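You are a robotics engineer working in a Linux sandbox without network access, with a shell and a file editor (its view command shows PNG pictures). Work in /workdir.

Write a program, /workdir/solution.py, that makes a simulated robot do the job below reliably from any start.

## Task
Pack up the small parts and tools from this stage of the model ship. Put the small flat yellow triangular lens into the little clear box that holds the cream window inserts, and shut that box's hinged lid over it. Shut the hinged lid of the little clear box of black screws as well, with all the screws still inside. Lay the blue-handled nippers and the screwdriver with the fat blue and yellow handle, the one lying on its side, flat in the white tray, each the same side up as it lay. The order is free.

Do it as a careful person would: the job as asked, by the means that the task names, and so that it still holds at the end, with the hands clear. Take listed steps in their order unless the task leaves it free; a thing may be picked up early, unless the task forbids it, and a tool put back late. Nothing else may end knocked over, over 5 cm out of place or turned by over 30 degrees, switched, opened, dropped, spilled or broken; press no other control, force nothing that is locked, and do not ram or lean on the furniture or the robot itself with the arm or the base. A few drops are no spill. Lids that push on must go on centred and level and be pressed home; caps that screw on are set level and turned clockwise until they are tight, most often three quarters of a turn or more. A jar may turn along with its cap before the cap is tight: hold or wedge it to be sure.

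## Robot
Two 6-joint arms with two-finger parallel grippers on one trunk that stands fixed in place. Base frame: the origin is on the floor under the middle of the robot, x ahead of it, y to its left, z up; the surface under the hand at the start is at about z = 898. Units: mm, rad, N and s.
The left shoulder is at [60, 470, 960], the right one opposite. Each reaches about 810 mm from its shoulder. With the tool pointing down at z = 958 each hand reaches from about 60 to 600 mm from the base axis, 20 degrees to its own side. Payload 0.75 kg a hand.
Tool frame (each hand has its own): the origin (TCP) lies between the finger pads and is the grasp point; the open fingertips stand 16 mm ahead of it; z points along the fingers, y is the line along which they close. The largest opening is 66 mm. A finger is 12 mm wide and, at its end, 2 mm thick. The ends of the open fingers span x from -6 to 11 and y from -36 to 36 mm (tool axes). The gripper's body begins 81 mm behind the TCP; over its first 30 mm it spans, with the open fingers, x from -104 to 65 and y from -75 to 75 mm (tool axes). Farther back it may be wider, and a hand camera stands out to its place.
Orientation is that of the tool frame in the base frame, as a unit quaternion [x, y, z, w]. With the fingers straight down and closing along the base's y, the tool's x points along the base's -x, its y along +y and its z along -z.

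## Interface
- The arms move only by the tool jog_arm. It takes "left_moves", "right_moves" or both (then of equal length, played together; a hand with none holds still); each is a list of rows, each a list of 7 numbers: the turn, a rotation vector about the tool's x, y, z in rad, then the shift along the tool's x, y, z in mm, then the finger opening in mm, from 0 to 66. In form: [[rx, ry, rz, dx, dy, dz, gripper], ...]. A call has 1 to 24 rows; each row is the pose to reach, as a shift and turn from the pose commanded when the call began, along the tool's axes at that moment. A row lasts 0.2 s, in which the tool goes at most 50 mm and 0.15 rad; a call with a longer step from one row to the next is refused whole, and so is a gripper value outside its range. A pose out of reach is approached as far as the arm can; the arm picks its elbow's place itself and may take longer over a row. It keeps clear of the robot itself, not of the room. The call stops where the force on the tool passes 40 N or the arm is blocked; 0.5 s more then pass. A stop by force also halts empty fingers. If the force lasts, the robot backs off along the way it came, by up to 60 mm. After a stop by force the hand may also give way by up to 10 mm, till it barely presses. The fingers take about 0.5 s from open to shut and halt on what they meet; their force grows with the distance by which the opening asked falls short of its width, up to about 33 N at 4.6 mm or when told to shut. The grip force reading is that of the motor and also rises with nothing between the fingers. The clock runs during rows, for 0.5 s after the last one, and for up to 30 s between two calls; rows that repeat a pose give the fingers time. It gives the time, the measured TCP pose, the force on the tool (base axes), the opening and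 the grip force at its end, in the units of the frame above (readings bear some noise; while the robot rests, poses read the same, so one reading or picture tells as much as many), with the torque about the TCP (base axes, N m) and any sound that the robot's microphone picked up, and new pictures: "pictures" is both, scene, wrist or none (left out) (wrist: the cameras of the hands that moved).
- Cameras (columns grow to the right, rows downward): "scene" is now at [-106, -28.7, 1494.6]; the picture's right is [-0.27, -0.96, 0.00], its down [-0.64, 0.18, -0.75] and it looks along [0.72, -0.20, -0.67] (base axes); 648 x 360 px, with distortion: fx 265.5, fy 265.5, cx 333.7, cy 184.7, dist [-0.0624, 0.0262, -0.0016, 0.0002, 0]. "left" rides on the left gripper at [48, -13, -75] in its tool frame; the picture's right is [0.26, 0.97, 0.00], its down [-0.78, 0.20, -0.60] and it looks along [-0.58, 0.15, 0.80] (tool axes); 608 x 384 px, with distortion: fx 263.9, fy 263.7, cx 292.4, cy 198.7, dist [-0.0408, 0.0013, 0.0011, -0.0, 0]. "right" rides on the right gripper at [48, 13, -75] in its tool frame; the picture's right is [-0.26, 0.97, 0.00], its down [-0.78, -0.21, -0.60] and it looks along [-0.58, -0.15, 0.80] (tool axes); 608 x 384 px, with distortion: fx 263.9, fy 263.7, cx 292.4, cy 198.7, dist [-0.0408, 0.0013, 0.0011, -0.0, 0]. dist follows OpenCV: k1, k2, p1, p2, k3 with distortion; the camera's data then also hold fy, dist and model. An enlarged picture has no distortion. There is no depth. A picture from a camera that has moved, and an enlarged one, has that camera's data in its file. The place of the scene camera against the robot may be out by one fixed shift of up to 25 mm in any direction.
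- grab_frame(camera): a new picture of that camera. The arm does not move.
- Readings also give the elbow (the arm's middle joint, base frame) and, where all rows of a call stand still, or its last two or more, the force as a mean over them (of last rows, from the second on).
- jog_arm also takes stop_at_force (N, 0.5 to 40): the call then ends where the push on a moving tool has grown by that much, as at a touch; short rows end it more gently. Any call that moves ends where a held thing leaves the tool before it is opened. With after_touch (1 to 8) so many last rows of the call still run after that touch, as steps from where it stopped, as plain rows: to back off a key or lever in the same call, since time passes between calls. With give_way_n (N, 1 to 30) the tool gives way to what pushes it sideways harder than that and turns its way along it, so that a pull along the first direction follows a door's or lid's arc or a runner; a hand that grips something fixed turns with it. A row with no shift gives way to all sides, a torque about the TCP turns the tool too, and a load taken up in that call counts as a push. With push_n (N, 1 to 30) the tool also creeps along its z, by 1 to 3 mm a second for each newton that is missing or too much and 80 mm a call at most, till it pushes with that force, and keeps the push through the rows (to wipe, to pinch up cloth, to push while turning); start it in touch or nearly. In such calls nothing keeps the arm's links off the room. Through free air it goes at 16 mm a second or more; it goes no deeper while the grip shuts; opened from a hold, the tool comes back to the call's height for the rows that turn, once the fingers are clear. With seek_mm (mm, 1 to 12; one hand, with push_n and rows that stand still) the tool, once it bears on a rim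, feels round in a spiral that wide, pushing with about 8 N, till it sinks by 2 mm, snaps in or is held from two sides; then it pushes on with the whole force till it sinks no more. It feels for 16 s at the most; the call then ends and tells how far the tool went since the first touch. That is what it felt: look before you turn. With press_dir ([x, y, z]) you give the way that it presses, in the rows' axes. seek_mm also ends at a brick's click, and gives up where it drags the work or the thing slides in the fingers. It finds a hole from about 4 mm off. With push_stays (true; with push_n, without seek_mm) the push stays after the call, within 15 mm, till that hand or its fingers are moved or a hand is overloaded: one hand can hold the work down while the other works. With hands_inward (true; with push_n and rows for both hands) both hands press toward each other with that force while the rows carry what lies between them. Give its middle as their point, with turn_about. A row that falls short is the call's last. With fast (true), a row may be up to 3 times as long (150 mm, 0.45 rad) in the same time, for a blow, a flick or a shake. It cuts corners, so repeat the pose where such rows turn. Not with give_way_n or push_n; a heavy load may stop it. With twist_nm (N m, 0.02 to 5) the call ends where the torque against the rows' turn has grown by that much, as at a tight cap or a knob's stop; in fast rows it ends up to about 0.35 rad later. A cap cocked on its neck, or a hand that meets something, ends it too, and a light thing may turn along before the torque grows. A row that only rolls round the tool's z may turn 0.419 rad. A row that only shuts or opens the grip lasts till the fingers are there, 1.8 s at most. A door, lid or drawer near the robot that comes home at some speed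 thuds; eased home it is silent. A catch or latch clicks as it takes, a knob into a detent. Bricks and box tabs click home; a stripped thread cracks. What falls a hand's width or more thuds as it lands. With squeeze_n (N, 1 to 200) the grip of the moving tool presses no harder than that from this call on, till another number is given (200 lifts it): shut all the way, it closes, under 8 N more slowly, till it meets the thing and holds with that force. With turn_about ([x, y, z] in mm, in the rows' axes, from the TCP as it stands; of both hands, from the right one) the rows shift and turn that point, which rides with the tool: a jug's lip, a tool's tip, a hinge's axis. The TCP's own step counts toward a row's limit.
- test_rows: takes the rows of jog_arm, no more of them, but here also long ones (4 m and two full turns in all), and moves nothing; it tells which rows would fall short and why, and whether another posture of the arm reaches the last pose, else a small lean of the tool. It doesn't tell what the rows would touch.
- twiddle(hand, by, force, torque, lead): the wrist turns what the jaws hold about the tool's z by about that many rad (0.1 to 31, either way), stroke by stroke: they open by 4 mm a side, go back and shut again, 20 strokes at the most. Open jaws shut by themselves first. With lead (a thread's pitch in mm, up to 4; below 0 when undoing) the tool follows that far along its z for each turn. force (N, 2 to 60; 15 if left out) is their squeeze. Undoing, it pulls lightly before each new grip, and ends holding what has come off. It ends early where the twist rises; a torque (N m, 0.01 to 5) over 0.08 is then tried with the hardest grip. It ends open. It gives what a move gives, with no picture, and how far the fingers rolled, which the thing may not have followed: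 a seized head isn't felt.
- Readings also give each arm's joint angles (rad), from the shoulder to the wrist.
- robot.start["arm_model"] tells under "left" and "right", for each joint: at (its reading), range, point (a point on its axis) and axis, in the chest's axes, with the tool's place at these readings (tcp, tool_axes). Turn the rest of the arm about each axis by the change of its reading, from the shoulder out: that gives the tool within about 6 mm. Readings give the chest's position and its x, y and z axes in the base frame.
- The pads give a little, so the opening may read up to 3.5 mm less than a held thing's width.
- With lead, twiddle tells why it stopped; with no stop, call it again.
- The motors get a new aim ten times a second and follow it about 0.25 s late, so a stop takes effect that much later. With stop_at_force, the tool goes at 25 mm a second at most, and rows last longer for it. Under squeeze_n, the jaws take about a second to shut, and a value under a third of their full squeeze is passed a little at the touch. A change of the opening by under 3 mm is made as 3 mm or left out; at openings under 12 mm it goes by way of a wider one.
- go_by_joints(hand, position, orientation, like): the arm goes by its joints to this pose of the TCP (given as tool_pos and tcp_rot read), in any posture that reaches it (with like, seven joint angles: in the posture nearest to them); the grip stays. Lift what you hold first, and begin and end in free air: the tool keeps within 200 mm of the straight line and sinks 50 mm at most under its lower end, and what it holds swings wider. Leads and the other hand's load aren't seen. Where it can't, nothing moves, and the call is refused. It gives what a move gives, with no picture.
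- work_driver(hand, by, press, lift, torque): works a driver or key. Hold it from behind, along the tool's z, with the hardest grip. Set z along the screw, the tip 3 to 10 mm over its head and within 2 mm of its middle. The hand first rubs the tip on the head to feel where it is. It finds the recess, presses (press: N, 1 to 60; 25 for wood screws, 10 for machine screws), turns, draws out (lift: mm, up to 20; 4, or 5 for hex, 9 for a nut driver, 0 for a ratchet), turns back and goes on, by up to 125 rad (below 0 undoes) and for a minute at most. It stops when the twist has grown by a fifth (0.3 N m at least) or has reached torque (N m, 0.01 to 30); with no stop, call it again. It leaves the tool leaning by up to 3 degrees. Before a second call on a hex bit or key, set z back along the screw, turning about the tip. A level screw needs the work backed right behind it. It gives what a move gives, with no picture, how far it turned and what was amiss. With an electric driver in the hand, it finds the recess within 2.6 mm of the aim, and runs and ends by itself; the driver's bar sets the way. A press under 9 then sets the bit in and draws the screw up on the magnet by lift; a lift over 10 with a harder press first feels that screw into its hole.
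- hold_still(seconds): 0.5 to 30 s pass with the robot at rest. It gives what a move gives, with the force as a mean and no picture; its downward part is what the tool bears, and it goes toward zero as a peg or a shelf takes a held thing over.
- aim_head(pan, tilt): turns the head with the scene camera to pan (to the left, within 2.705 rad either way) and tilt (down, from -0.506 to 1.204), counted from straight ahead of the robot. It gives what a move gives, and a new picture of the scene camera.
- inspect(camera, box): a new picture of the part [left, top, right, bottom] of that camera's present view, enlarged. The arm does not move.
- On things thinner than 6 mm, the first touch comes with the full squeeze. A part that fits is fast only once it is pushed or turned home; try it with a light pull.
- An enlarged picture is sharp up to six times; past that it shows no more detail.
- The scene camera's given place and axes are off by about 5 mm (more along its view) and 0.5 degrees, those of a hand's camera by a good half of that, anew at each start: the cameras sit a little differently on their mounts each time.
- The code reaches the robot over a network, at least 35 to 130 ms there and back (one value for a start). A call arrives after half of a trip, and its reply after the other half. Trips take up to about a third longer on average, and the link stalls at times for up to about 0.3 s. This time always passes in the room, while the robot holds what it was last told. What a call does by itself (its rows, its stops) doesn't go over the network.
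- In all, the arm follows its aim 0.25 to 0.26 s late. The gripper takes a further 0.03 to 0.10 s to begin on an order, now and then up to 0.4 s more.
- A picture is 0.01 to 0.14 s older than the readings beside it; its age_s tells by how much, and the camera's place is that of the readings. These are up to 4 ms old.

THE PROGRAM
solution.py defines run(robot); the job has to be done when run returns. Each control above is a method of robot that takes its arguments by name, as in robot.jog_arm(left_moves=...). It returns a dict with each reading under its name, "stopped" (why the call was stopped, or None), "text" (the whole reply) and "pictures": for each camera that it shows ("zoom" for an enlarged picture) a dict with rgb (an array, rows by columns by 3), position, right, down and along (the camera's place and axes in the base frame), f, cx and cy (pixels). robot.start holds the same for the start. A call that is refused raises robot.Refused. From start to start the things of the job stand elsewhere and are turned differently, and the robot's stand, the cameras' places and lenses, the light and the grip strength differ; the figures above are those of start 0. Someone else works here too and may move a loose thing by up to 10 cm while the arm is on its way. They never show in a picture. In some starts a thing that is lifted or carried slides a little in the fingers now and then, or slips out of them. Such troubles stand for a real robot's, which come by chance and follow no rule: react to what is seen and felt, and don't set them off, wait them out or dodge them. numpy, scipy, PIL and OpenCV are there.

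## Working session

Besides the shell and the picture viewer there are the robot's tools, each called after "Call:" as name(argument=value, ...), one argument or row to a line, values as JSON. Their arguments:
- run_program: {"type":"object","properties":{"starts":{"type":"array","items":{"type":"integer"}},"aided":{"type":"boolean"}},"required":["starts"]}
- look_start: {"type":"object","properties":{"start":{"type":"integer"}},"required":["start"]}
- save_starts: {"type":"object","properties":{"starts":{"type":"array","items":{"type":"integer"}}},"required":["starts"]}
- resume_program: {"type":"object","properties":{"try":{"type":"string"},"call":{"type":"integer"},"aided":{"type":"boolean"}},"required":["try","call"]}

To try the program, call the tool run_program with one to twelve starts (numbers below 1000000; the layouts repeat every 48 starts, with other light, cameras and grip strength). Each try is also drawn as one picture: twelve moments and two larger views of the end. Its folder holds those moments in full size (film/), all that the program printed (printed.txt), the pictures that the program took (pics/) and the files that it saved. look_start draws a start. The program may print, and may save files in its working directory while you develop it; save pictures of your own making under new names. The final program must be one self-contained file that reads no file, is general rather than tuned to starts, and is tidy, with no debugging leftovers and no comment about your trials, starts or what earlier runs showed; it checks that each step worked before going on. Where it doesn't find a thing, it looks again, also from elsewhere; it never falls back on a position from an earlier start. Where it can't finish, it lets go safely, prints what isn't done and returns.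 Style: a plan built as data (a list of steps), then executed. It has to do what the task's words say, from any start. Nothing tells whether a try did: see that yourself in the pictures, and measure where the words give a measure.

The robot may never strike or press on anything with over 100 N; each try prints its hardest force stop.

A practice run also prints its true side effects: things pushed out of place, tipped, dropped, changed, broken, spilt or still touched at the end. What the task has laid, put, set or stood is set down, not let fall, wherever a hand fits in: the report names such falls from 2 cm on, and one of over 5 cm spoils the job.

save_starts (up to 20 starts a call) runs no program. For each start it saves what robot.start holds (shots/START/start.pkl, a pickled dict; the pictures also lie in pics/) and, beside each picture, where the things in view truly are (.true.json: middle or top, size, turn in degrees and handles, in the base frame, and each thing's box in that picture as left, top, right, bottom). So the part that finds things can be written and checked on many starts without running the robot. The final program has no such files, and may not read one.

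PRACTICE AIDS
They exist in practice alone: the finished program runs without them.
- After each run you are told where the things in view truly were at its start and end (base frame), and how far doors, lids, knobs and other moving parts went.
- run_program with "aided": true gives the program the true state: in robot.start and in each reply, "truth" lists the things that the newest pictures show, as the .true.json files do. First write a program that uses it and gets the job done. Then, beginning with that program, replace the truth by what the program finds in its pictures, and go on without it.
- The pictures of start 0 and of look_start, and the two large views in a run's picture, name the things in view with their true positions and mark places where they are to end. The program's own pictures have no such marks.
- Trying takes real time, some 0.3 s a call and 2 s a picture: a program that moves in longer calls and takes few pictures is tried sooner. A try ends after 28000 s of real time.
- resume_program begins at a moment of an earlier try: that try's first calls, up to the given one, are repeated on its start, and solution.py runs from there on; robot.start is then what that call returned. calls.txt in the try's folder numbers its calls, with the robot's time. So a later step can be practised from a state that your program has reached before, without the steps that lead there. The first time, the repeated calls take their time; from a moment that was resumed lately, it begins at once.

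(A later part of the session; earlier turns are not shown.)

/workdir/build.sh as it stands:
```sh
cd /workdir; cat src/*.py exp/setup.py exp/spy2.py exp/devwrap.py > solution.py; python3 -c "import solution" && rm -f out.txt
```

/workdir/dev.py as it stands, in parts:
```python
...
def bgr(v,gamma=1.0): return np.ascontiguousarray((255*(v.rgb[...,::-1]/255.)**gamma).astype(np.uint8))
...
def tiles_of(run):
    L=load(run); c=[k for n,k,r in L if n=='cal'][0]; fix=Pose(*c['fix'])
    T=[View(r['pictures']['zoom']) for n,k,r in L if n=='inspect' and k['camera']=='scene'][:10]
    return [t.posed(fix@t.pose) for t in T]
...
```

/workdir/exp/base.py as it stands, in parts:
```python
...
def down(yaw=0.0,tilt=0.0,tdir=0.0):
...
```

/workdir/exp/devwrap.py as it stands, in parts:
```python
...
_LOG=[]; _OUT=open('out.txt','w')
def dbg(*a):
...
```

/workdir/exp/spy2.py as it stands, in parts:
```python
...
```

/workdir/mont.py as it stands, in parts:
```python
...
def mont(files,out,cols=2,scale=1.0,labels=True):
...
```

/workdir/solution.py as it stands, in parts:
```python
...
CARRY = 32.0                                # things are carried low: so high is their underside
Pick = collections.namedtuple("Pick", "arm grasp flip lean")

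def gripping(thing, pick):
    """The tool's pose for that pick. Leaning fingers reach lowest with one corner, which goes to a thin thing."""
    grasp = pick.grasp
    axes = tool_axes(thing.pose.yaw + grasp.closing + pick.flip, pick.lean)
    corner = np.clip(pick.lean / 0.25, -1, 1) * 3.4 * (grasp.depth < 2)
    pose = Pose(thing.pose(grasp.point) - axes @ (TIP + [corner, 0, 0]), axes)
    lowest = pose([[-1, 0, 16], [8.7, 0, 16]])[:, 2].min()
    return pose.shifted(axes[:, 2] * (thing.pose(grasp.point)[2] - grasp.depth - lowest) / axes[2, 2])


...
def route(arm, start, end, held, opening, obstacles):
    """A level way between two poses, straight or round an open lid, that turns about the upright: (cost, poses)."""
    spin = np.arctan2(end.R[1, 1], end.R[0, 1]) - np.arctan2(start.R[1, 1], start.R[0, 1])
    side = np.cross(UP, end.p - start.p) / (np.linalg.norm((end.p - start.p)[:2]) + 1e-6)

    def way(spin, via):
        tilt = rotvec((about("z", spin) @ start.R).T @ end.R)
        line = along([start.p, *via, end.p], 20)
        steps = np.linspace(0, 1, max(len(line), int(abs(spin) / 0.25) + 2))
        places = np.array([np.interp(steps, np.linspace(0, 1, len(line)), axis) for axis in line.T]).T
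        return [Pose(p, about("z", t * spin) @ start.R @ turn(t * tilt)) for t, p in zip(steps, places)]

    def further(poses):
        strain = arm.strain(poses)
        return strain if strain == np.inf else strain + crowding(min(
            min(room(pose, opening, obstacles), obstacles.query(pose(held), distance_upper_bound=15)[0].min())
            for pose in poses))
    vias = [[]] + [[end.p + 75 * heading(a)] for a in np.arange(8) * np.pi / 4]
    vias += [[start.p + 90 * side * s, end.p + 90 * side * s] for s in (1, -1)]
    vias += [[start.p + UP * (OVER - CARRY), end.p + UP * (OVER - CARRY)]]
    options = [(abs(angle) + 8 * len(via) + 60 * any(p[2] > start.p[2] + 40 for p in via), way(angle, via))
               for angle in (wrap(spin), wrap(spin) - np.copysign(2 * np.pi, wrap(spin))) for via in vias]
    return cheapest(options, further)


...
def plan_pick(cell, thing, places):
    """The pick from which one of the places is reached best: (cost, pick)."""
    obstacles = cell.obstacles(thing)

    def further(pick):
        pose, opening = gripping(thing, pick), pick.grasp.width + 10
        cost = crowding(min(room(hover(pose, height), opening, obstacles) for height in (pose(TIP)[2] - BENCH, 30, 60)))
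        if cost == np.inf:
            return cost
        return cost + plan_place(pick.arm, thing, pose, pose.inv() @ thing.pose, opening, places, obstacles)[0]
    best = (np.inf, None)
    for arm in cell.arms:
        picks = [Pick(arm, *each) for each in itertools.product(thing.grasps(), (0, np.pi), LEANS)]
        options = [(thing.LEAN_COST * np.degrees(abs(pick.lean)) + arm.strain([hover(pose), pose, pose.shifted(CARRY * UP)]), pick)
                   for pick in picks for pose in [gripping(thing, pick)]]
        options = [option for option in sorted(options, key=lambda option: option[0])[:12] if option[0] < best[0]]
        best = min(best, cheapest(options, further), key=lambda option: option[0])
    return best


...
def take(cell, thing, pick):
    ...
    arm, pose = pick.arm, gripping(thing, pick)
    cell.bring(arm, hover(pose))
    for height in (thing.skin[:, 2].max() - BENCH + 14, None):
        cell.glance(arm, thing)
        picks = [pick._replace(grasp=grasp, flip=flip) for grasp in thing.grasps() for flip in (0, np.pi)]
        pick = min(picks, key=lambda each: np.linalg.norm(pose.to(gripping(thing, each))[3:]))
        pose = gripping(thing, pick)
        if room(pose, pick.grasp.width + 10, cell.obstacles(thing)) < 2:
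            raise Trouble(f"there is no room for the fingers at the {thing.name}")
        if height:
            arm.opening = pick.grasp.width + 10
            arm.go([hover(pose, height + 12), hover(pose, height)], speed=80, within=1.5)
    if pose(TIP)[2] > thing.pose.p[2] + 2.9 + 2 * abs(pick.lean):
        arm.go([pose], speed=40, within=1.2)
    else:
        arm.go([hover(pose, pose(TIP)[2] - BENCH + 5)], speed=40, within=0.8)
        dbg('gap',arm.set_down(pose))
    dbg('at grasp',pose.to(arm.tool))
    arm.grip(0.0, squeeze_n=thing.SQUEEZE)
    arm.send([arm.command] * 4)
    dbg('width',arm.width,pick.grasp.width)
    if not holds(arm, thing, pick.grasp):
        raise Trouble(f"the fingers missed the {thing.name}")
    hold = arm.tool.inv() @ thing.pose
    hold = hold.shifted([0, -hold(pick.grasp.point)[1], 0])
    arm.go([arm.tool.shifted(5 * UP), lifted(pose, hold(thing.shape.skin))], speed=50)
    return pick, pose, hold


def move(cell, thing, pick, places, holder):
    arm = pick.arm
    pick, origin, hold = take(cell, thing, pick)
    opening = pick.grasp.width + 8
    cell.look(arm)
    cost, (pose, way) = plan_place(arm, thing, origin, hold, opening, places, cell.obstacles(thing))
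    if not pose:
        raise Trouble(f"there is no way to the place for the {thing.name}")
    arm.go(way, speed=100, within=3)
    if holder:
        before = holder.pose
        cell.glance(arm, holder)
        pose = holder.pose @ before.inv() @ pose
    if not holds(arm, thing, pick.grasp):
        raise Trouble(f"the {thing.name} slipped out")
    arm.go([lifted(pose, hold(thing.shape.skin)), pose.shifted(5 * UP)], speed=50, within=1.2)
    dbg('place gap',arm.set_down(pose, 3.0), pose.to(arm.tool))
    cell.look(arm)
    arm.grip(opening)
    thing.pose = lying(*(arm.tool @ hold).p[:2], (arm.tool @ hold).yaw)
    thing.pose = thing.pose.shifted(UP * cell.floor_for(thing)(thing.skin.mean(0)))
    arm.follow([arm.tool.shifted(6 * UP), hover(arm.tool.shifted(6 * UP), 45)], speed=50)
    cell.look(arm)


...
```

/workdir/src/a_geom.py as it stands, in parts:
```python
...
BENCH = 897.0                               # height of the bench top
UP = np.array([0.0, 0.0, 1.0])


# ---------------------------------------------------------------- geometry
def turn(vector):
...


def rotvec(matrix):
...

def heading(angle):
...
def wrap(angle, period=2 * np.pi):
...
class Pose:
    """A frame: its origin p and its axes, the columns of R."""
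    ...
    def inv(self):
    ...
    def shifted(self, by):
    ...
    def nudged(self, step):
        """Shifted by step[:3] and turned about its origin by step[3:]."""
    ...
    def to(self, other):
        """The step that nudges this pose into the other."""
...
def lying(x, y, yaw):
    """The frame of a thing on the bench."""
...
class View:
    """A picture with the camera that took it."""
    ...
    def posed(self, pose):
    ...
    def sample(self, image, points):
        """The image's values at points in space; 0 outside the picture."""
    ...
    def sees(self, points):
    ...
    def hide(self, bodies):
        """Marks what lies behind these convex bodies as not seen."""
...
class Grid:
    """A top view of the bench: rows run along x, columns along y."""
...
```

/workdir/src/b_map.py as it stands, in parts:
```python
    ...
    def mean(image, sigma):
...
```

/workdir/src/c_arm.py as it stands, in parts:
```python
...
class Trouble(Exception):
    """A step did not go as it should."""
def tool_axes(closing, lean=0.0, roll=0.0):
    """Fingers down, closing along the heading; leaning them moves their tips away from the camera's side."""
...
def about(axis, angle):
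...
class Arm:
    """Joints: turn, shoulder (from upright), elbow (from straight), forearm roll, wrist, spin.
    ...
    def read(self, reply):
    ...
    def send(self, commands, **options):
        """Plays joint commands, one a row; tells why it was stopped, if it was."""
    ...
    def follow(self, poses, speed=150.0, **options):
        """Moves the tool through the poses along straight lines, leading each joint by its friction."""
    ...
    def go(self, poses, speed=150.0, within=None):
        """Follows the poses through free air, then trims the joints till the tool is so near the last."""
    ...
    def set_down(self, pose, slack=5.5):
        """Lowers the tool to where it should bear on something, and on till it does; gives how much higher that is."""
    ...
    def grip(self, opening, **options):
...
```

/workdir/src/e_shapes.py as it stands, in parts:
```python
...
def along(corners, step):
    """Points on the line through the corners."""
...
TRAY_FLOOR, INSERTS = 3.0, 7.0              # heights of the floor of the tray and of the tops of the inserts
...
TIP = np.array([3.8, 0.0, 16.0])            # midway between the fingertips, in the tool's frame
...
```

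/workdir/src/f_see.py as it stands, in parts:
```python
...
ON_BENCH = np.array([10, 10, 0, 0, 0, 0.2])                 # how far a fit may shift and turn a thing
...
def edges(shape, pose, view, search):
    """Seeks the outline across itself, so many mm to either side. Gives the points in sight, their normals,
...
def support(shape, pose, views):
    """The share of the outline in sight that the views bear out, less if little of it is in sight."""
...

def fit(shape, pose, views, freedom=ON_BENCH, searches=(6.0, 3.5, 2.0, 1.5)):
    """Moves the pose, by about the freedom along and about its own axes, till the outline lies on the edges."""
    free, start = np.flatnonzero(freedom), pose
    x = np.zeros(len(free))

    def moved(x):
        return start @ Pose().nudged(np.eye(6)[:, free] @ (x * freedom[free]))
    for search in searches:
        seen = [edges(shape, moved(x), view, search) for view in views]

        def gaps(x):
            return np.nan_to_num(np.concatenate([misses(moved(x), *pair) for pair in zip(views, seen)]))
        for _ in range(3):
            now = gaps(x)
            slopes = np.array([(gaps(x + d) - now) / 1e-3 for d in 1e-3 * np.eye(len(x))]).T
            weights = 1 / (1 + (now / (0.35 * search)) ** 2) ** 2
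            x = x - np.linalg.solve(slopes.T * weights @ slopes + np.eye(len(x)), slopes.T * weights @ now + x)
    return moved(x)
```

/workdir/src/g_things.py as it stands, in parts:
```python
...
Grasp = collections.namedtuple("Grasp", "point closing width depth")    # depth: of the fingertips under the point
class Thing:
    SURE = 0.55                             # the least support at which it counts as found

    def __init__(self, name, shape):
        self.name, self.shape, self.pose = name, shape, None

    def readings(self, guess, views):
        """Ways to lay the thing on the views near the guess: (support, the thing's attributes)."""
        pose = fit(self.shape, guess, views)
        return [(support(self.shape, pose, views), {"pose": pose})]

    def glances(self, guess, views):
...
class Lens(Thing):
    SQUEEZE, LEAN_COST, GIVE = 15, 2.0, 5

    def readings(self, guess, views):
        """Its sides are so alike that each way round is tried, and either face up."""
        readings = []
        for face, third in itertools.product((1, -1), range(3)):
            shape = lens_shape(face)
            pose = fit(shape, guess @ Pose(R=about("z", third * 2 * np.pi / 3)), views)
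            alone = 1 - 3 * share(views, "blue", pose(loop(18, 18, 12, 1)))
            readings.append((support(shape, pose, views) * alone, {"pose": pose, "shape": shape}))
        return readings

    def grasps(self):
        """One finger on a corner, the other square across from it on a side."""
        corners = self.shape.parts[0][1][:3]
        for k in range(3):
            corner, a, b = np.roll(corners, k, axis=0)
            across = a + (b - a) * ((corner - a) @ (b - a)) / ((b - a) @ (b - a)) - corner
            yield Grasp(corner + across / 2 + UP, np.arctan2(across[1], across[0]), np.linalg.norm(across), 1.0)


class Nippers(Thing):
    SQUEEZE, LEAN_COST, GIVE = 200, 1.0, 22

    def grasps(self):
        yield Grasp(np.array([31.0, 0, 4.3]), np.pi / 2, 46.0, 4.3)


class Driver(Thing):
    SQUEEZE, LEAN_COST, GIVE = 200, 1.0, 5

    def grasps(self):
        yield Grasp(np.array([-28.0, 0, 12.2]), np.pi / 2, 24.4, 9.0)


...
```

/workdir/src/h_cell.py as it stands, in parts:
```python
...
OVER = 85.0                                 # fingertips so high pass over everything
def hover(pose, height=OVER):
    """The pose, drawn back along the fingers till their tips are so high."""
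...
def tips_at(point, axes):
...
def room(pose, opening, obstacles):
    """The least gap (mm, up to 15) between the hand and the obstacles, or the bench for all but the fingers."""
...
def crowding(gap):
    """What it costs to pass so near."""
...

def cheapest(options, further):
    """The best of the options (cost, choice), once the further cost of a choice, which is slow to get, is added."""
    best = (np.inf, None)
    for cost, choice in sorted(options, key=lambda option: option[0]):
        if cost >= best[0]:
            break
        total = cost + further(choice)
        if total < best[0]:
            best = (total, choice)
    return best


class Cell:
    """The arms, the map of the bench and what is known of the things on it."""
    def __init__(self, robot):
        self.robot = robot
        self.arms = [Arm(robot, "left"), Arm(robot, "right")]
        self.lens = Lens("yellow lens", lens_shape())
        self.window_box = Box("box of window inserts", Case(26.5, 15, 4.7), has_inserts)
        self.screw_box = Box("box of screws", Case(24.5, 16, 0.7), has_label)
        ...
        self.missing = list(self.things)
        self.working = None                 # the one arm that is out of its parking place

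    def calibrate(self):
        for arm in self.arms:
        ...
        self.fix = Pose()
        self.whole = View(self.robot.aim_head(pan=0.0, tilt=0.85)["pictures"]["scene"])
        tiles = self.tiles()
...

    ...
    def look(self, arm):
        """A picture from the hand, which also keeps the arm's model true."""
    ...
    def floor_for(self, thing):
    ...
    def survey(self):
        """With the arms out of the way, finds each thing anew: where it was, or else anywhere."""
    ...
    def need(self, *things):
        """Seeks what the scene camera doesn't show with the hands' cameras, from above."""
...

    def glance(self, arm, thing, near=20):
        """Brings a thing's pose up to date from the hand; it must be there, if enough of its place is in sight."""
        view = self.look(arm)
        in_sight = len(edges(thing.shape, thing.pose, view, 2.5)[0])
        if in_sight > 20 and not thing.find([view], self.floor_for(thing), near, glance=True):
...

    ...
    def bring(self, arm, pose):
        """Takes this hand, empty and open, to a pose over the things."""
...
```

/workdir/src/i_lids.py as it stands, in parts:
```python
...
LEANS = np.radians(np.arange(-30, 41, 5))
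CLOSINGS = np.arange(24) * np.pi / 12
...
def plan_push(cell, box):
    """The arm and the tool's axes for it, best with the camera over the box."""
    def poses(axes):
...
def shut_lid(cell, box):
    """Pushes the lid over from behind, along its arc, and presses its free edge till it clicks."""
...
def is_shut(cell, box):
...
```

```bash
cd /workdir && cp -r src src_011 && python3 - <<'E'
import re
p='src/g_things.py'; s=open(p).read()
s=s.replace('''    SQUEEZE, LEAN_COST, GIVE = 15, 2.0, 5
''','''    SQUEEZE, LEAN_COST = 15, 2.0
''')
s=s.replace('''    SQUEEZE, LEAN_COST, GIVE = 200, 1.0, 22

    def grasps(self):
        yield Grasp(np.array([31.0, 0, 4.3]), np.pi / 2, 46.0, 4.3)
''','''    def grasps(self):
        """By one handle: gripped across both, they are a wedge and shoot out of the fingers."""
        for side in (1, -1):
            yield Grasp(np.array([38.0, 20.0 * side, 4.3]), np.pi / 2 + 0.49 * side, 8.0, 4.3)
''')
s=s.replace('''    SQUEEZE, LEAN_COST, GIVE = 200, 1.0, 5

''','')
s=s.replace('''    SURE = 0.55                             # the least support at which it counts as found
''','''    SURE = 0.55                             # the least support at which it counts as found
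    SQUEEZE, LEAN_COST = 200, 1.0
''')
open(p,'w').write(s)

p='src/f_see.py'; s=open(p).read()
s=s.replace('''def fit(shape, pose, views, freedom=ON_BENCH, searches=(6.0, 3.5, 2.0, 1.5)):
    """Moves the pose, by about the freedom along and about its own axes, till the outline lies on the edges."""
    free, start = np.flatnonzero(freedom), pose
    x = np.zeros(len(free))

    def moved(x):
        return start @ Pose().nudged(np.eye(6)[:, free] @ (x * freedom[free]))
''','''def fit(shape, pose, views, freedom=ON_BENCH, searches=(6.0, 3.5, 2.0, 1.5), pivot=Pose()):
    """Moves the pose till the outline lies on the edges, by about the freedom along and about the axes
    of the pivot, a frame in the shape."""
    free = np.flatnonzero(freedom)
    x = np.zeros(len(free))

    def moved(x):
        return pose @ pivot @ Pose().nudged(np.eye(6)[:, free] @ (x * freedom[free])) @ pivot.inv()
''')
open(p,'w').write(s)
E
cat > src/j_carry.py <<'E'


# ---------------------------------------------------------------- moving a thing

CARRY = 32.0                                # things are carried low: so high is their underside
PLAY = 12.0                                 # the fingers open by so much more than a thing is wide
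IN_HAND = np.array([5, 0.6, 4, 0.05, 0.2, 0.04])        # how far a thing may shift and turn between the pads
Pick = collections.namedtuple("Pick", "arm grasp flip lean")


def gripping(thing, pick):
    """The tool's pose for that pick. Leaning fingers reach lowest with one corner, which goes to a thin thing."""
    grasp = pick.grasp
    axes = tool_axes(thing.pose.yaw + grasp.closing + pick.flip, pick.lean)
    corner = np.clip(pick.lean / 0.25, -1, 1) * 3.4 * (grasp.depth < 2)
    pose = Pose(thing.pose(grasp.point) - axes @ (TIP + [corner, 0, 0]), axes)
    lowest = pose([[-1, 0, 16], [8.7, 0, 16]])[:, 2].min()
    return pose.shifted(axes[:, 2] * (thing.pose(grasp.point)[2] - grasp.depth - lowest) / axes[2, 2])


class Load:
    """A thing in a hand. hold is its pose in the tool's frame, as if level; seen is that pose with any droop."""

    def __init__(self, thing, pick, tool):
        self.thing, self.arm, self.grasp = thing, pick.arm, pick.grasp
        self.opening = self.grasp.width + PLAY - 3
        hold = tool.inv() @ thing.pose
        self.hold = self.seen = hold.shifted([0, -hold(self.grasp.point)[1], 0])

    @property
    def held(self):
        return self.grasp.width - 5 < self.arm.width < self.grasp.width + 3

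    @property
    def skin(self):
        return self.seen(self.thing.shape.skin)

    def lifted(self, pose):
        """The tool's pose, raised till the thing is at the height for carrying."""
        return pose.shifted(UP * (BENCH + CARRY - pose(self.skin)[:, 2].min()))

    def gap(self, pose, obstacles):
        """How near the hand or the thing comes to the obstacles."""
        return min(room(pose, self.opening, obstacles),
                   obstacles.query(pose(self.skin[::3]), distance_upper_bound=15)[0].min())

    def examine(self, cell):
        """Makes sure that it is still held, and sees how; gives the picture, in which it hides what is behind it."""
        view = cell.look(self.arm)
        if not self.held:
            raise Trouble(f"the {self.thing.name} slipped out of the fingers")
        shape, tool = self.thing.shape, self.arm.tool
        pivot = Pose(self.grasp.point, about("z", self.grasp.closing - np.pi / 2))
        fits = [fit(shape, tool @ self.seen @ pivot.nudged(np.r_[pivot.R @ step[:3], pivot.R @ step[3:]]) @ pivot.inv(),
                    [view], IN_HAND, (4.0, 2.5, 1.5), pivot)
                for step in (np.eye(6) * IN_HAND)[[0, 0, 0, 4, 4]] * [[0], [1], [-1], [1], [-1]]]
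        scores = [support(shape, pose, [view]) for pose in fits] + np.array([0.04, 0, 0, 0, 0])
        if scores.max() > 0.6:
            self.seen = tool.inv() @ fits[scores.argmax()]
            axes = self.hold.R @ about("z", (self.hold.inv() @ self.seen).yaw)
            self.hold = Pose(self.seen(self.grasp.point) - axes @ self.grasp.point, axes)
        view.hide([(tool @ self.seen)(points) for _, points in shape.parts])
        self.score = scores.max()
        return view


def route(load, start, end, obstacles):
    """A level way between two poses, straight or round an open lid, that turns about the upright: (cost, poses)."""
    spin = np.arctan2(end.R[1, 1], end.R[0, 1]) - np.arctan2(start.R[1, 1], start.R[0, 1])
    side = np.cross(UP, end.p - start.p) / (np.linalg.norm((end.p - start.p)[:2]) + 1e-6)

    def way(spin, via):
        tilt = rotvec((about("z", spin) @ start.R).T @ end.R)
        line = along([start.p, *via, end.p], 20)
        steps = np.linspace(0, 1, max(len(line), int(abs(spin) / 0.25) + 2))
        places = np.array([np.interp(steps, np.linspace(0, 1, len(line)), axis) for axis in line.T]).T
        return [Pose(p, about("z", t * spin) @ start.R @ turn(t * tilt)) for t, p in zip(steps, places)]

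    def further(poses):
        strain = load.arm.strain(poses)
        return strain if strain == np.inf else strain + crowding(min(load.gap(pose, obstacles) for pose in poses[1:]))
    vias = [[]] + [[end.p + 75 * heading(a)] for a in np.arange(8) * np.pi / 4]
    vias += [[start.p + 90 * side * s, end.p + 90 * side * s] for s in (1, -1)]
    vias += [[start.p + UP * (OVER - CARRY), end.p + UP * (OVER - CARRY)]]
    options = [(abs(angle) + 8 * len(via) + 60 * any(p[2] > start.p[2] + 40 for p in via), way(angle, via))
               for angle in (wrap(spin), wrap(spin) - np.copysign(2 * np.pi, wrap(spin))) for via in vias]
    return cheapest(options, further)


def plan_place(load, start, places, obstacles):
    """The best of the places for the load: (cost, (the tool's pose there, the way to it))."""
    ways = {}

    def further(pose):
        cost = crowding(min(room(each, load.opening, obstacles) for each in (pose, hover(pose, 45))))
        if cost < np.inf:
            trip, ways[pose] = route(load, load.lifted(start), load.lifted(pose), obstacles)
            return cost + trip
        return cost
    options = [(cost + load.arm.strain([pose, pose.shifted(CARRY * UP), hover(pose)]), pose)
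               for cost, pose in places(load.hold)]
    cost, pose = cheapest(sorted(options, key=lambda option: option[0])[:25], further)
    return cost, (pose, ways.get(pose))


def plan_pick(cell, thing, places):
    """The pick from which one of the places is reached best: (cost, pick)."""
    obstacles = cell.obstacles(thing)

    def further(pick):
        pose = gripping(thing, pick)
        cost = crowding(min(room(each, pick.grasp.width + PLAY, obstacles)
                            for each in (pose, hover(pose, 30), hover(pose, 60))))
        return cost if cost == np.inf else cost + plan_place(Load(thing, pick, pose), pose, places, obstacles)[0]

    def effort(pick):
        """Best are upright fingers, with the camera over the bulk of the thing."""
        pose = gripping(thing, pick)
        blind = 6 * (pose.inv()(thing.skin.mean(0))[0] < -5)
        return (thing.LEAN_COST * np.degrees(abs(pick.lean)) + blind
                + pick.arm.strain([hover(pose), pose, pose.shifted(CARRY * UP)]))
    best = (np.inf, None)
    for arm in cell.arms:
        picks = [Pick(arm, *each) for each in itertools.product(thing.grasps(), (0, np.pi), LEANS)]
        options = sorted(((effort(pick), pick) for pick in picks), key=lambda option: option[0])[:16]
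        best = min(best, cheapest([each for each in options if each[0] < best[0]], further), key=lambda each: each[0])
    return best


def take(cell, thing, pick):
    """Looks twice on the way down, then grips the thing and lifts it."""
    arm, pose = pick.arm, gripping(thing, pick)
    cell.bring(arm, hover(pose))
    for height in (thing.skin[:, 2].max() - BENCH + 14, None):
        cell.glance(arm, thing)
        picks = [pick._replace(grasp=grasp, flip=flip) for grasp in thing.grasps() for flip in (0, np.pi)]
        pick = min(picks, key=lambda each: np.linalg.norm(pose.to(gripping(thing, each))[3:]))
        pose = gripping(thing, pick)
        if room(pose, pick.grasp.width + PLAY, cell.obstacles(thing)) < 2:
            raise Trouble(f"there is no room for the fingers at the {thing.name}")
        if height:
            arm.opening = pick.grasp.width + PLAY
            arm.go([hover(pose, height + 12), hover(pose, height)], speed=80, within=1.5)
    if pose(TIP)[2] > thing.pose.p[2] + 2.9 + 2 * abs(pick.lean):
        arm.go([pose], speed=40, within=1.2)
    else:
        arm.go([hover(pose, pose(TIP)[2] - BENCH + 5)], speed=40, within=0.8)
        arm.set_down(pose)
    arm.grip(0.0, squeeze_n=thing.SQUEEZE)
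    arm.send([arm.command] * 4)
    load = Load(thing, pick, arm.tool)
    if not load.held:
        raise Trouble(f"the fingers missed the {thing.name}")
    cell.load = load
    arm.go([arm.tool.shifted(5 * UP), load.lifted(pose)], speed=50)


def deliver(cell, places, *holders):
    """Carries the load to the best of the places, looks at what is to hold it, and sets it down."""
    load = cell.load
    arm, thing = load.arm, load.thing

    def corrected(pose):
        view = load.examine(cell)
        for holder in holders:
            cell.glance(arm, holder, view=view)
        return min((each for _, each in places(load.hold)), key=lambda each: np.linalg.norm(pose.to(each) * MM))
    load.examine(cell)
    _, (pose, way) = plan_place(load, arm.tool, places, cell.obstacles(thing))
    if not pose:
        raise Trouble(f"there is no way to the place for the {thing.name}")
    arm.go(way, speed=100, within=4)
    pose = corrected(pose)
    arm.go([load.lifted(pose), pose.shifted(12 * UP)], speed=50, within=2)
    pose = corrected(pose)
    arm.go([pose.shifted(5 * UP)], speed=40, within=1.2)
    if arm.follow([pose], speed=25):
        raise Trouble(f"the {thing.name} met something on its way down")
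    release(cell)


def release(cell):
    load, cell.load = cell.load, None
    arm, thing = load.arm, load.thing
    arm.grip(load.opening)
    left = arm.tool @ load.hold
    thing.pose = lying(*left.p[:2], left.yaw).shifted(UP * cell.floor_for(thing)(left(thing.shape.skin.mean(0))))
    arm.follow([arm.tool.shifted(6 * UP), hover(arm.tool.shifted(6 * UP), 45)], speed=50)


def on_bench(cell, thing, spot):
    """Places on the free bench among the things, the nearer to the spot the better."""
    middle, skin = thing.shape.skin.mean(0) * [1, 1, 0], thing.shape.skin[::9]
    others = cKDTree(cell.obstacles(thing).data[:, :2])
    among = np.vstack([each.skin for each in cell.things if each.pose])
    targets = []
    for x, y, yaw in itertools.product(range(-120, 121, 30), range(-180, 181, 30), CLOSINGS[::2]):
        target = lying(spot[0] + x, spot[1] + y, yaw) @ Pose(-middle)
        points = target(skin)[:, :2]
        if points[:, 0].min() > among[:, 0].min() and points[:, 0].max() < cell.tray.pose.p[0] + 50:
            gap = others.query(points, distance_upper_bound=40)[0].min()
            targets.append((np.hypot(x, y) / 5 + 2 * crowding(min(gap, 40) / 4 - 2), target))
    targets = sorted(targets, key=lambda target: target[0])[:60]
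    return lambda hold: ((cost, target @ hold.inv()) for cost, target in targets)


def let_go(cell):
    """Ends a step that went wrong: sets down what is held, on the free bench if it can, and frees the fingers."""
    load, arm = cell.load, cell.working
    if load and load.held:
        try:
            arm.follow([load.lifted(arm.tool)], speed=50)
            deliver(cell, on_bench(cell, load.thing, load.thing.skin.mean(0)))
        except Trouble:
            lowest = arm.tool(load.skin)[:, 2].min() - BENCH
            arm.follow([arm.tool.shifted(-UP * lowest * load.held)], speed=25, stop_at_force=15)
            if cell.load:
                release(cell)
    elif arm and 0 < arm.width < 50:
        arm.grip(arm.width + 8)
    cell.load = None


def put(cell, thing, places, *holders):
    """Takes the thing to its holder or, if no hand reaches both, to where both hands reach it."""
    cell.need(thing, *holders)
    cost, pick = plan_pick(cell, thing, places)
    if cost > AWKWARD and np.linalg.norm(thing.skin.mean(0)[:2] - MIDDLE) > 80:
        halfway = on_bench(cell, thing, MIDDLE)
        other_cost, other = plan_pick(cell, thing, halfway)
        if other_cost + AWKWARD < cost:
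            take(cell, thing, other)
            return deliver(cell, halfway)
    if not pick:
        raise Trouble(f"no hand can take the {thing.name} to the {holders[0].name}")
    take(cell, thing, pick)
    return deliver(cell, places, *holders)


# ---------------------------------------------------------------- where the things go

def put_lens(cell):
    box = cell.window_box

    def places(hold):
        for lean, closing, front in itertools.product(LEANS[::2], CLOSINGS, (2, 7)):
            pose = tips_at(box.pose([0, -front, 0]), tool_axes(closing, lean))
            lowest = pose(np.vstack([hold(cell.lens.shape.skin), [[-1, 0, 16], [8.7, 0, 16]]]))[:, 2].min()
            tilt = np.degrees(np.arccos(np.clip((pose @ hold).R[2, 2], -1, 1)))
            yield tilt + 0.3 * np.degrees(abs(lean)) + front, pose.shifted(UP * (BENCH + INSERTS + 1.5 - lowest))
    put(cell, cell.lens, places, box)


def in_box(cell):
    lens, box = cell.lens, cell.window_box
    return not {lens, box} & set(cell.missing) and np.abs(box.pose.inv()(lens.skin)[:, :2]).max() < box.case.half + 1


def put_nippers(cell):
    def places(hold):
        for yaw in (0, np.pi):
            yield 0.0, cell.tray.pose @ Pose(TRAY_FLOOR * UP, about("z", yaw)) @ Pose([-44, 0, 0]) @ hold.inv()
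    put(cell, cell.nippers, places, cell.tray)


def put_driver(cell):
    def places(hold):
        yield 0.0, cell.nippers.pose @ Pose([45, 0, 0], about("z", np.pi)) @ hold.inv()
    put(cell, cell.driver, places, cell.tray, cell.nippers)


def in_tray(cell, thing):
    return not {thing, cell.tray} & set(cell.missing) and np.all(np.abs(cell.tray.pose.inv()(thing.skin)[:, :2]) < (78.5, 58.5))
E
python3 - <<'E'
p='/workdir/src/j_carry.py'; s=open(p).read()
s=s.replace('''Pick = collections''','''MIDDLE = np.array([350.0, -30.0])           # here both hands reach a thing
AWKWARD = 60.0                              # a move that costs more is better made in two
Pick = collections''')
open(p,'w').write(s)
p='/workdir/src/a_geom.py'; s=open(p).read()
s=s.replace('''UP = np.array([0.0, 0.0, 1.0])
''','''UP = np.array([0.0, 0.0, 1.0])
MM = np.array([1, 1, 1, 40, 40, 40])        # weighs a shift and a turn alike
''')
open(p,'w').write(s)
p='/workdir/src/h_cell.py'; s=open(p).read()
s=s.replace('''    def glance(self, arm, thing, near=20):
        """Brings a thing's pose up to date from the hand; it must be there, if enough of its place is in sight."""
        view = self.look(arm)
''','''    def glance(self, arm, thing, near=20, view=None):
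        """Brings a thing's pose up to date from the hand; it must be there, if enough of its place is in sight."""
        view = view or self.look(arm)
''')
s=s.replace('''        self.working = None                 # the one arm that is out of its parking place
''','''        self.working = None                 # the one arm that is out of its parking place
        self.load = None                    # what it holds
''')
open(p,'w').write(s)
E
cat > src/k_plan.py <<'E'


# ---------------------------------------------------------------- the plan

Step = collections.namedtuple("Step", "name do done after", defaults=[lambda cell: True])

PLAN = [
    Step("shut the box of screws", lambda cell: shut_lid(cell, cell.screw_box),
         lambda cell: is_shut(cell, cell.screw_box)),
    Step("put the lens in the box of inserts", put_lens, in_box),
    Step("shut the box of inserts", lambda cell: shut_lid(cell, cell.window_box),
         lambda cell: is_shut(cell, cell.window_box), after=in_box),
    Step("lay the nippers in the tray", put_nippers, lambda cell: in_tray(cell, cell.nippers)),
    Step("lay the screwdriver in the tray", put_driver, lambda cell: in_tray(cell, cell.driver),
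         after=lambda cell: in_tray(cell, cell.nippers)),
]
ATTEMPTS = 5


def run(robot):
    cell = Cell(robot)
    cell.calibrate()
    cell.survey()
    attempts = collections.Counter()
    while True:
        due = [step for step in PLAN if not step.done(cell) and step.after(cell) and attempts[step] < ATTEMPTS]
        if not due:
            break
        attempts[due[0]] += 1
        try:
            due[0].do(cell)
        except Trouble as trouble:
            print(f"{due[0].name}: {trouble}")
            let_go(cell)
        cell.survey()
    for step in PLAN:
        if not step.done(cell):
            print("not done:", step.name)
E
cat > exp/spy3.py <<'E'
def _wrap3():
    global take,release,plan_pick,plan_push
    ex,tk,rl,pp,sd,pu=Load.examine,take,release,plan_pick,Arm.set_down,plan_push
    def e(s,c):
        b=s.seen; v=ex(s,c); d=b.inv()@s.seen; g=s.grasp.point
        _LOG.append(('held',dict(tag='h%d'%c.robot.n,name=s.thing.name,p=(s.arm.tool@s.seen).p,R=(s.arm.tool@s.seen).R),{}))
        dbg(' held',c.robot.n,'%.2f'%s.score,'w',s.arm.width,'d',(s.seen(g)-b(g)).round(1),np.degrees(rotvec(s.seen.R@b.R.T)).round(1),'droop %.0f'%np.degrees(np.linalg.norm(s.hold.to(s.seen)[3:])))
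        return v
    def t(c,th,pk):
        dbg('take',c.robot.n,th.name,pk.arm.name,'lean %.0f'%np.degrees(pk.lean),'flip %.0f'%pk.flip,pk.grasp.point.round(0)); tk(c,th,pk)
    def r(c):
        l=c.load; P=l.arm.tool@l.hold; dbg('release',c.robot.n,(P.p-[0,0,BENCH]).round(1),'low %.1f'%(P(l.thing.shape.skin)[:,2].min()-BENCH)); rl(c)
    def p(c,th,pl):
        t0=__import__('time').process_time(); x=pp(c,th,pl); dbg(' plan',th.name,'%.0f'%x[0],'%.1fs'%(__import__('time').process_time()-t0)); return x
    def s_(s,pose,*a):
        g=sd(s,pose,*a); dbg(' touch',pose.to(s.tool)[:3].round(1)); return g
    def u(c,b):
        x=pu(c,b); dbg('push',c.robot.n,b.name,x[0].name,'lean %.0f'%np.degrees(np.arccos(-x[1][2,2]))); return x
    Load.examine,take,release,plan_pick,Arm.set_down,plan_push=e,t,r,p,s_,u
_wrap3()
def print(*a):
    dbg('!!',*a); _bi.print(*a)
E
sed -i 's#exp/spy2.py#exp/spy2.py exp/spy3.py#' build.sh && sh build.sh
cat > t22.py <<'E'
# planner over the known layouts, from the true poses
from dev import *
import dev,subprocess,re
class R:
    def __init__(s,st): s.start=st
rows=subprocess.run('python3 summ.py',shell=True,capture_output=True,text=True).stdout.splitlines()[:36]
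def cell_for(k):
    c=Cell(R(pickle.load(open(f'shots/{k}/start.pkl','rb')))); f=[[float(x) for x in re.findall(r'-?\d+',p[2:])] for p in rows[k][2:].split('|')[:5]]
    L,W,N,S,D=f; L=L or [400,30,0]
    P=lambda v:lying(v[0],v[1],np.radians(v[2]))
    c.lens.pose=P(L); c.window_box.pose=P(W); c.nippers.pose=P(N)@Pose([-45,-22,0]); c.driver.pose=P(D)
    c.tray.pose=lying(D[0]+109,D[1]-90,0); c.screw_box.pose=lying(D[0]+69,D[1]+60,-np.pi/2)
    c.window_box.angle=c.screw_box.angle=np.radians(105); c.missing=[]
    return c
def fake_take(c,th,pk):
    pose=gripping(th,pk); c.load=Load(th,pk,pose); c.start=pose; out.append('%s %s%+.0f'%(th.name[:3],pk.arm.name[0],np.degrees(pk.lean)))
def fake_deliver(c,places,*h):
    l=c.load; cost,(pose,way)=plan_place(l,c.start,places,c.obstacles(l.thing)); P=pose@l.hold
    l.thing.pose=lying(*P.p[:2],P.yaw).shifted(UP*c.floor_for(l.thing)(P(l.thing.shape.skin.mean(0))))
    high=max(w(l.skin)[:,2].min() for w in way)-BENCH
    out.append('(%.0f%s%s)'%(cost,'' if h else ' relay %d,%d'%tuple(l.thing.skin.mean(0)[:2]),' HIGH' if high>45 else ''))
dev.take,dev.deliver=fake_take,fake_deliver
if __name__=='__main__':
  for k in eval(sys.argv[1]):
    c=cell_for(k); out=[]; t0=time.time()
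    try:
        for st in PLAN:
            if st.name.startswith('shut'):
                b=c.screw_box if 'screws' in st.name else c.window_box
                a,ax=plan_push(c,b); out.append('lid %s%.0f'%(a.name[0],np.degrees(np.arccos(-ax[2,2])))); b.angle=0.; continue
            for i in range(3):
                st.do(c)
                if st.done(c): break
            else: out.append('LOOP')
    except Trouble as e: out.append('FAIL '+str(e))
    print(k,' '.join(out),'%.0fs'%(time.time()-t0),flush=True)
E
(timeout 560 python3 t22.py 'range(0,18)' > v/p0.txt 2>&1 &) ; timeout 560 python3 t22.py 'range(18,36)' > v/p1.txt 2>&1; sleep 5; cat v/p0.txt v/p1.txt
```

```text
0 lid r20 yel l+0 (30) lid l25 nip r+15 (4) scr r+0 (1) 5s
1 lid r10 yel l+5 (28) lid r20 nip r+20 (2) scr r+0 (0) 5s
2 lid r25 yel l+0 (5) lid l0 nip r+25 (2) scr r+0 (0) 1s
3 lid r25 yel r+30 (54) lid r20 nip r+25 (2) scr r+0 (0) 12s
4 lid r25 yel l+0 (4) lid l0 nip l-15 (24 relay 320,60) nip r-20 (1) scr r+0 (6) 2s
5 lid r25 yel l+0 (14) lid l0 nip r+30 (2) scr r+0 (0) 8s
/workdir/t22.py:30: RuntimeWarning: invalid value encountered in arccos
  a,ax=plan_push(c,b); out.append('lid %s%.0f'%(a.name[0],np.degrees(np.arccos(-ax[2,2])))); b.angle=0.; continue
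6 lid r25 yel l+0 (5) lid lnan nip r+25 (2) scr r+0 (0) 1s
7 lid r20 yel l+10 (11) lid l0 nip r+15 (4) scr r+0 (1) 1s
8 lid r25 yel l+0 (16) lid l5 nip r+40 (12) scr r+5 (4) 5s
9 lid r25 yel l+0 (16) lid l0 nip r+25 (2) scr r+0 (0) 3s
10 lid r25 yel l+10 (31) lid l15 nip r+25 (2) scr r+0 (0) 6s
11 lid r20 yel l+5 (20 relay 320,0) yel r+10 (42) lid l30 nip r+40 (41) scr r+0 (4) 19s
12 lid r15 yel l+0 (15) lid l0 nip r+15 (2) scr r+0 (3) 3s
13 lid r25 yel l+0 (16) lid l0 nip r+25 (2) scr r+0 (0) 10s
14 lid r10 yel l+0 (30) lid l30 nip r+20 (2) scr r+0 (3) 5s
15 lid r25 yel l+0 (4) lid l0 nip l+30 (34 relay 319,89) nip r+25 (3) scr r+0 (0) 3s
16 lid r25 yel l+0 (4) lid l0 nip r+25 (2) scr r+0 (0) 1s
17 lid r10 yel l+15 (15) lid l0 nip r+10 (2) scr r+0 (0) 3s
18 lid r25 yel l+0 (44) lid l20 nip r+35 (2) scr r+5 (4) 5s
19 lid r10 yel l+0 (17) lid l5 nip r+30 (5) scr r+0 (3) 3s
20 lid l30 yel l-5 (25) lid l0 nip l+30 (97 relay 469,149) nip l+0 (98 relay 469,149) nip l+0 (98 relay 469,149) LOOP FAIL no hand can take the screwdriver to the tray 13s
21 lid r35 yel l+0 (7) lid l0 nip l+40 (35 relay 440,89) nip r+40 (23) scr r+10 (6) 2s
22 lid r25 yel l+30 (25) lid l0 nip r+25 (2) scr r+0 (0) 8s
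23 lid r25 yel l+0 (10) lid l0 nip r+25 (2) scr r+0 (0) 1s
24 lid r25 yel l+10 (21) lid l5 nip r+30 (2) scr r+0 (0) 13s
25 lid r25 yel l+10 (44) lid l20 nip r+30 (2) scr r+0 (4) 6s
26 lid r25 yel l+0 (4) lid l0 nip r+25 (2) scr r+0 (0) 2s
27 lid r25 yel l+0 (21) lid l0 nip r+40 (8) scr r+5 (4) 11s
/workdir/t22.py:30: RuntimeWarning: invalid value encountered in arccos
  a,ax=plan_push(c,b); out.append('lid %s%.0f'%(a.name[0],np.degrees(np.arccos(-ax[2,2])))); b.angle=0.; continue
28 lid r25 yel l+0 (5) lid lnan FAIL no hand can take the nippers to the tray 1s
29 lid r10 yel l+0 (41) lid r40 nip r+35 (3) scr r+0 (3) 8s
30 lid r20 yel l+0 (32) lid l20 nip r+40 (5) scr r+0 (4) 5s
31 lid r10 yel l+0 (40) lid rnan nip r+15 (2) scr r+0 (3) 7s
32 lid r25 yel l+15 (18) lid l5 nip r+25 (2) scr r+0 (0) 3s
33 lid r25 yel l+10 (11) lid l0 nip l+15 (43 relay 380,0) nip r+15 (3) scr r+5 (4) 2s
34 lid r25 yel l+0 (6) lid l0 nip r+40 (2) scr r+0 (6) 1s
35 lid r10 yel l+0 (17) lid l25 nip r+10 (2) scr r+0 (3) 4s
```

```bash
cd /workdir && python3 - <<'E'
p='/workdir/src/j_carry.py'; s=open(p).read()
a=s.index('def plan_place('); b=s.index('def take(')
s=s[:a]+'''def awkwardness(arm, pose):
    """The strain on the arm in going down to the pose."""
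    return np.inf if arm.strain([pose]) == np.inf else arm.strain([hover(pose), pose, pose.shifted(CARRY * UP)])


def plan_place(load, start, places, obstacles):
    """The best of the places for the load: (cost, (the tool's pose there, the way to it))."""
    ways = {}

    def further(pose):
        cost = crowding(min(room(each, load.opening, obstacles) for each in (pose, hover(pose, 45))))
        if cost < np.inf:
            trip, ways[pose] = route(load, load.lifted(start), load.lifted(pose), obstacles)
            return cost + trip
        return cost
    options = [(cost + awkwardness(load.arm, pose), pose) for cost, pose in places(load.hold)]
    cost, pose = cheapest(best_few(options, 25), further)
    return cost, (pose, ways.get(pose))


def picks_of(arm, thing):
    """All picks, with what they cost anywhere: best are upright fingers, the camera over the bulk of the thing."""
    for each in itertools.product(thing.grasps(), (0, np.pi), LEANS):
        pick = Pick(arm, *each)
        blind = gripping(thing, pick).inv()(thing.skin.mean(0))[0] < -5
        yield thing.LEAN_COST * np.degrees(abs(pick.lean)) + 6 * blind, pick


def plan_pick(cell, thing, places):
    """The pick from which one of the places is reached best: (cost, pick)."""
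    obstacles = cell.obstacles(thing)

    def further(pick):
        pose = gripping(thing, pick)
        cost = crowding(min(room(each, pick.grasp.width + PLAY, obstacles)
                            for each in (pose, hover(pose, 30), hover(pose, 60))))
        return cost if cost == np.inf else cost + plan_place(Load(thing, pick, pose), pose, places, obstacles)[0]
    options = [best_few([(cost + awkwardness(arm, gripping(thing, pick)), pick) for cost, pick in picks_of(arm, thing)], 16)
               for arm in cell.arms]
    return cheapest(sum(options, []), further)


'''+s[b:]
a=s.index('def on_bench('); b=s.index('def let_go(')
s=s[:a]+'''def free_places(cell, thing):
    """Poses for the thing on the bare bench, within the stretch on which the things lie: (cost, pose)."""
    skin, others = thing.shape.skin[::9], cKDTree(cell.obstacles(thing).data[:, :2])
    near, far = min(each.skin[:, 0].min() for each in cell.things if each.pose), cell.tray.pose.p[0] + 20
    for x, y, yaw in itertools.product(np.arange(near, far, 30), range(-180, 181, 30), CLOSINGS[::2]):
        target = lying(x, y, yaw) @ Pose(-skin.mean(0) * [1, 1, 0])
        points = target(skin)[:, :2]
        gap = others.query(points, distance_upper_bound=35)[0].min()
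        if near < points[:, 0].min() and points[:, 0].max() < far and gap > 15:
            yield max(35 - gap, 0), target


def by_target(targets):
    return lambda hold: [(cost, target @ hold.inv()) for cost, target in targets]


def halfway(cell, thing, places):
    """Places on the bench, each at the cost of taking the thing on from there to one of the given places."""
    onward = []
    for arm in cell.arms:
        options = []
        for cost, pick in picks_of(arm, thing):
            hold = gripping(thing, pick).inv() @ thing.pose
            options.append((cost + cheapest(places(hold), functools.partial(awkwardness, arm))[0], (arm, hold)))
        onward += best_few(options, 10)
    targets = [(cost + cheapest(onward, lambda way: awkwardness(way[0], target @ way[1].inv()))[0], target)
               for cost, target in free_places(cell, thing)]
    return by_target(best_few(targets, 250))


'''+s[b:]
s=s.replace('''            deliver(cell, on_bench(cell, load.thing, load.thing.skin.mean(0)))
''','''            spare = [(cost + np.linalg.norm(arm.tool.p - pose.p) / 5, pose) for cost, pose in free_places(cell, load.thing)]
            deliver(cell, by_target([(0.0, load.thing.pose)] + best_few(spare, 100)))
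''')
a=s.index('    if cost > AWKWARD'); b=s.index('    if not pick:\n        raise Trouble(f"no hand can take')
s=s[:a]+'''    if cost > 70:
        between = halfway(cell, thing, places)
        in_two, first = plan_pick(cell, thing, between)
        if in_two + 15 < cost:
            take(cell, thing, first)
            return deliver(cell, between)
'''+s[b:]
s=s.replace('''MIDDLE = np.array([350.0, -30.0])           # here both hands reach a thing
AWKWARD = 60.0                              # a move that costs more is better made in two
''','')
s=s.replace('or, if no hand reaches both, to where both hands reach it.','or, where that is too awkward, to a place from which it is easier.')
open(p,'w').write(s)
p='/workdir/src/h_cell.py'; s=open(p).read()
s=s.replace('''def cheapest(options''','''def best_few(options, count):
    return sorted((option for option in options if option[0] < np.inf), key=lambda option: option[0])[:count]


def cheapest(options''')
s=s.replace("for cost, choice in sorted(options, key=lambda option: option[0]):","for cost, choice in best_few(options, None):")
open(p,'w').write(s)
E
sed -i 's/np.arccos(-ax\[2,2\])/np.arccos(min(1,-ax[2,2]))/' t22.py
(timeout 560 python3 t22.py '[1,3,4,8,10,11,14,15,18]' > v/p0.txt 2>&1 &) ; timeout 560 python3 t22.py '[20,21,22,25,27,28,29,30,33]' > v/p1.txt 2>&1; sleep 25; cat v/p0.txt v/p1.txt
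```

```text
1 lid r10 yel l+5 (28) lid r20 nip r+20 (2) scr r+0 (0) 5s
3 lid r25 yel r+30 (32 relay 338,-179) yel r+0 (49) lid r20 nip r+25 (2) scr r+0 (0) 23s
4 lid r25 yel l+0 (4) lid l0 nip l+15 (56 relay 318,30) nip r+15 (2) scr r+0 (6) 2s
8 lid r25 yel l+0 (16) lid l5 nip r+40 (12) scr r+5 (4) 4s
10 lid r25 yel l+10 (31) lid l15 nip r+25 (2) scr r+0 (0) 5s
11 lid r20 yel l+0 (41 relay 326,120) yel l+0 (41 relay 339,90) yel l+0 (41 relay 339,90) LOOP lid l30 nip r+40 (41) scr r+0 (4) 37s
14 lid r10 yel l+0 (30) lid l30 nip r+20 (2) scr r+0 (3) 5s
15 lid r25 yel l+0 (4) lid l0 FAIL no hand can take the nippers to the tray 2s
18 lid r25 yel l+0 (44) lid l20 nip r+35 (2) scr r+5 (4) 6s
20 lid l30 yel l-5 (25) lid l0 FAIL no hand can take the nippers to the tray 13s
21 lid r35 yel l+0 (7) lid l0 FAIL no hand can take the nippers to the tray 2s
22 lid r25 yel l+30 (5 relay 338,59) yel l+0 (6) lid l0 nip r+25 (2) scr r+0 (0) 15s
25 lid r25 yel l-15 (28 relay 389,120) yel l+0 (60) lid l20 nip r+30 (2) scr r+0 (4) 25s
27 lid r25 yel l+0 (21) lid l0 nip r+40 (8) scr r+5 (4) 11s
28 lid r25 yel l+0 (5) lid l0 FAIL no hand can take the nippers to the tray 2s
29 lid r10 yel l+0 (41) lid r40 nip r+35 (3) scr r+0 (3) 7s
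30 lid r20 yel l+0 (32) lid l20 nip r+40 (5) scr r+0 (4) 5s
33 lid r25 yel l+10 (11) lid l0 nip l+15 (52 relay 368,0) nip r+15 (2) scr r+5 (4) 2s
```

```bash
cd /workdir && python3 - <<'E'
p='/workdir/src/j_carry.py'; s=open(p).read()
s=s.replace('''    onward = []
    for arm in cell.arms:
        options = []
        for cost, pick in picks_of(arm, thing):
            hold = gripping(thing, pick).inv() @ thing.pose
            options.append((cost + cheapest(places(hold), functools.partial(awkwardness, arm))[0], (arm, hold)))
        onward += best_few(options, 10)
''','''    onward = []
    for arm in cell.arms:
        for cost, pick in picks_of(arm, thing):
            hold = gripping(thing, pick).inv() @ thing.pose
            onward.append((cost + cheapest(places(hold), functools.partial(awkwardness, arm))[0], (arm, hold)))
''')
s=s.replace("if cost > 70:","if cost > 110:").replace("if in_two + 15 < cost:","if in_two + 40 < cost:")
s=s.replace("cell.tray.pose.p[0] + 20","cell.tray.pose.p[0] + 60").replace("best_few(targets, 250)","best_few(targets, 400)")
open(p,'w').write(s)
E
(timeout 560 python3 t22.py '[3,4,8,11,15,18]' > v/p0.txt 2>&1 &) ; timeout 560 python3 t22.py '[20,21,22,25,28,33]' > v/p1.txt 2>&1; sleep 25; cat v/p0.txt v/p1.txt
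```

```text
3 lid r25 yel r+30 (54) lid r20 nip r+25 (2) scr r+0 (0) 18s
4 lid r25 yel l+0 (4) lid l0 nip l-15 (21 relay 318,60) nip r-20 (1) scr r+0 (6) 3s
8 lid r25 yel l+0 (16) lid l5 nip r+40 (12) scr r+5 (4) 5s
20 lid l30 yel l-5 (25) lid l0 FAIL no hand can take the nippers to the tray 13s
21 lid r35 yel l+0 (7) lid l0 nip l+35 (44 relay 368,30) nip r+20 (3) scr r+10 (6) 2s
22 lid r25 yel l+30 (25) lid l0 nip r+25 (2) scr r+0 (0) 7s
25 lid r25 yel l+10 (44) lid l20 nip r+30 (2) scr r+0 (4) 6s
28 lid r25 yel l+0 (5) lid l0 nip l+35 (89 relay 438,60) nip r+40 (34) scr r+0 (6) 3s
33 lid r25 yel l+10 (11) lid l0 nip l+15 (27 relay 368,0) nip r+15 (2) scr r+5 (4) 3s
```

```bash
cd /workdir && cat v/p0.txt; cat > t21.py <<'E'
from dev import *
ims=[]
for run in('011_start0','011_start1'):
    L=load(run); c=[k for n,k,r in L if n=='cal'][0]; fix=Pose(*c['fix'])
    W=[View(r['pictures']['scene']) for n,k,r in L if n=='aim_head'][0]; W=W.posed(fix@W.pose)
    T=tiles_of(run); g=Grid((60,-470),(700,450),1.0); P=g.points()
    im=W.sample(bgr(W,0.7),P)
    for t in T:
        m=t.sees(P); im[m]=t.sample(bgr(t,0.7),P)[m]
    for x in range(100,700,50):
        cv2.putText(im,str(x),(2,x-60),0,0.4,(0,255,255)); im[x-60,::6]=(0,255,255)
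    ims.append(im)
mont(ims,'v/a.png',2,1)
E
python3 t21.py
```

```text
3 lid r25 yel r+30 (54) lid r20 nip r+25 (2) scr r+0 (0) 18s
4 lid r25 yel l+0 (4) lid l0 nip l-15 (21 relay 318,60) nip r-20 (1) scr r+0 (6) 3s
8 lid r25 yel l+0 (16) lid l5 nip r+40 (12) scr r+5 (4) 5s
11 lid r20 yel l+0 (41 relay 326,120) yel l+0 (41 relay 339,90) yel r+35 (34) lid l30 nip l+40 (27 relay 368,60) nip r-25 (2) scr r+0 (4) 42s
15 lid r25 yel l+0 (4) lid l0 nip l+30 (26 relay 318,89) nip r+25 (3) scr r+0 (0) 4s
18 lid r25 yel l+0 (44) lid l20 nip r+35 (2) scr r+5 (4) 6s
```

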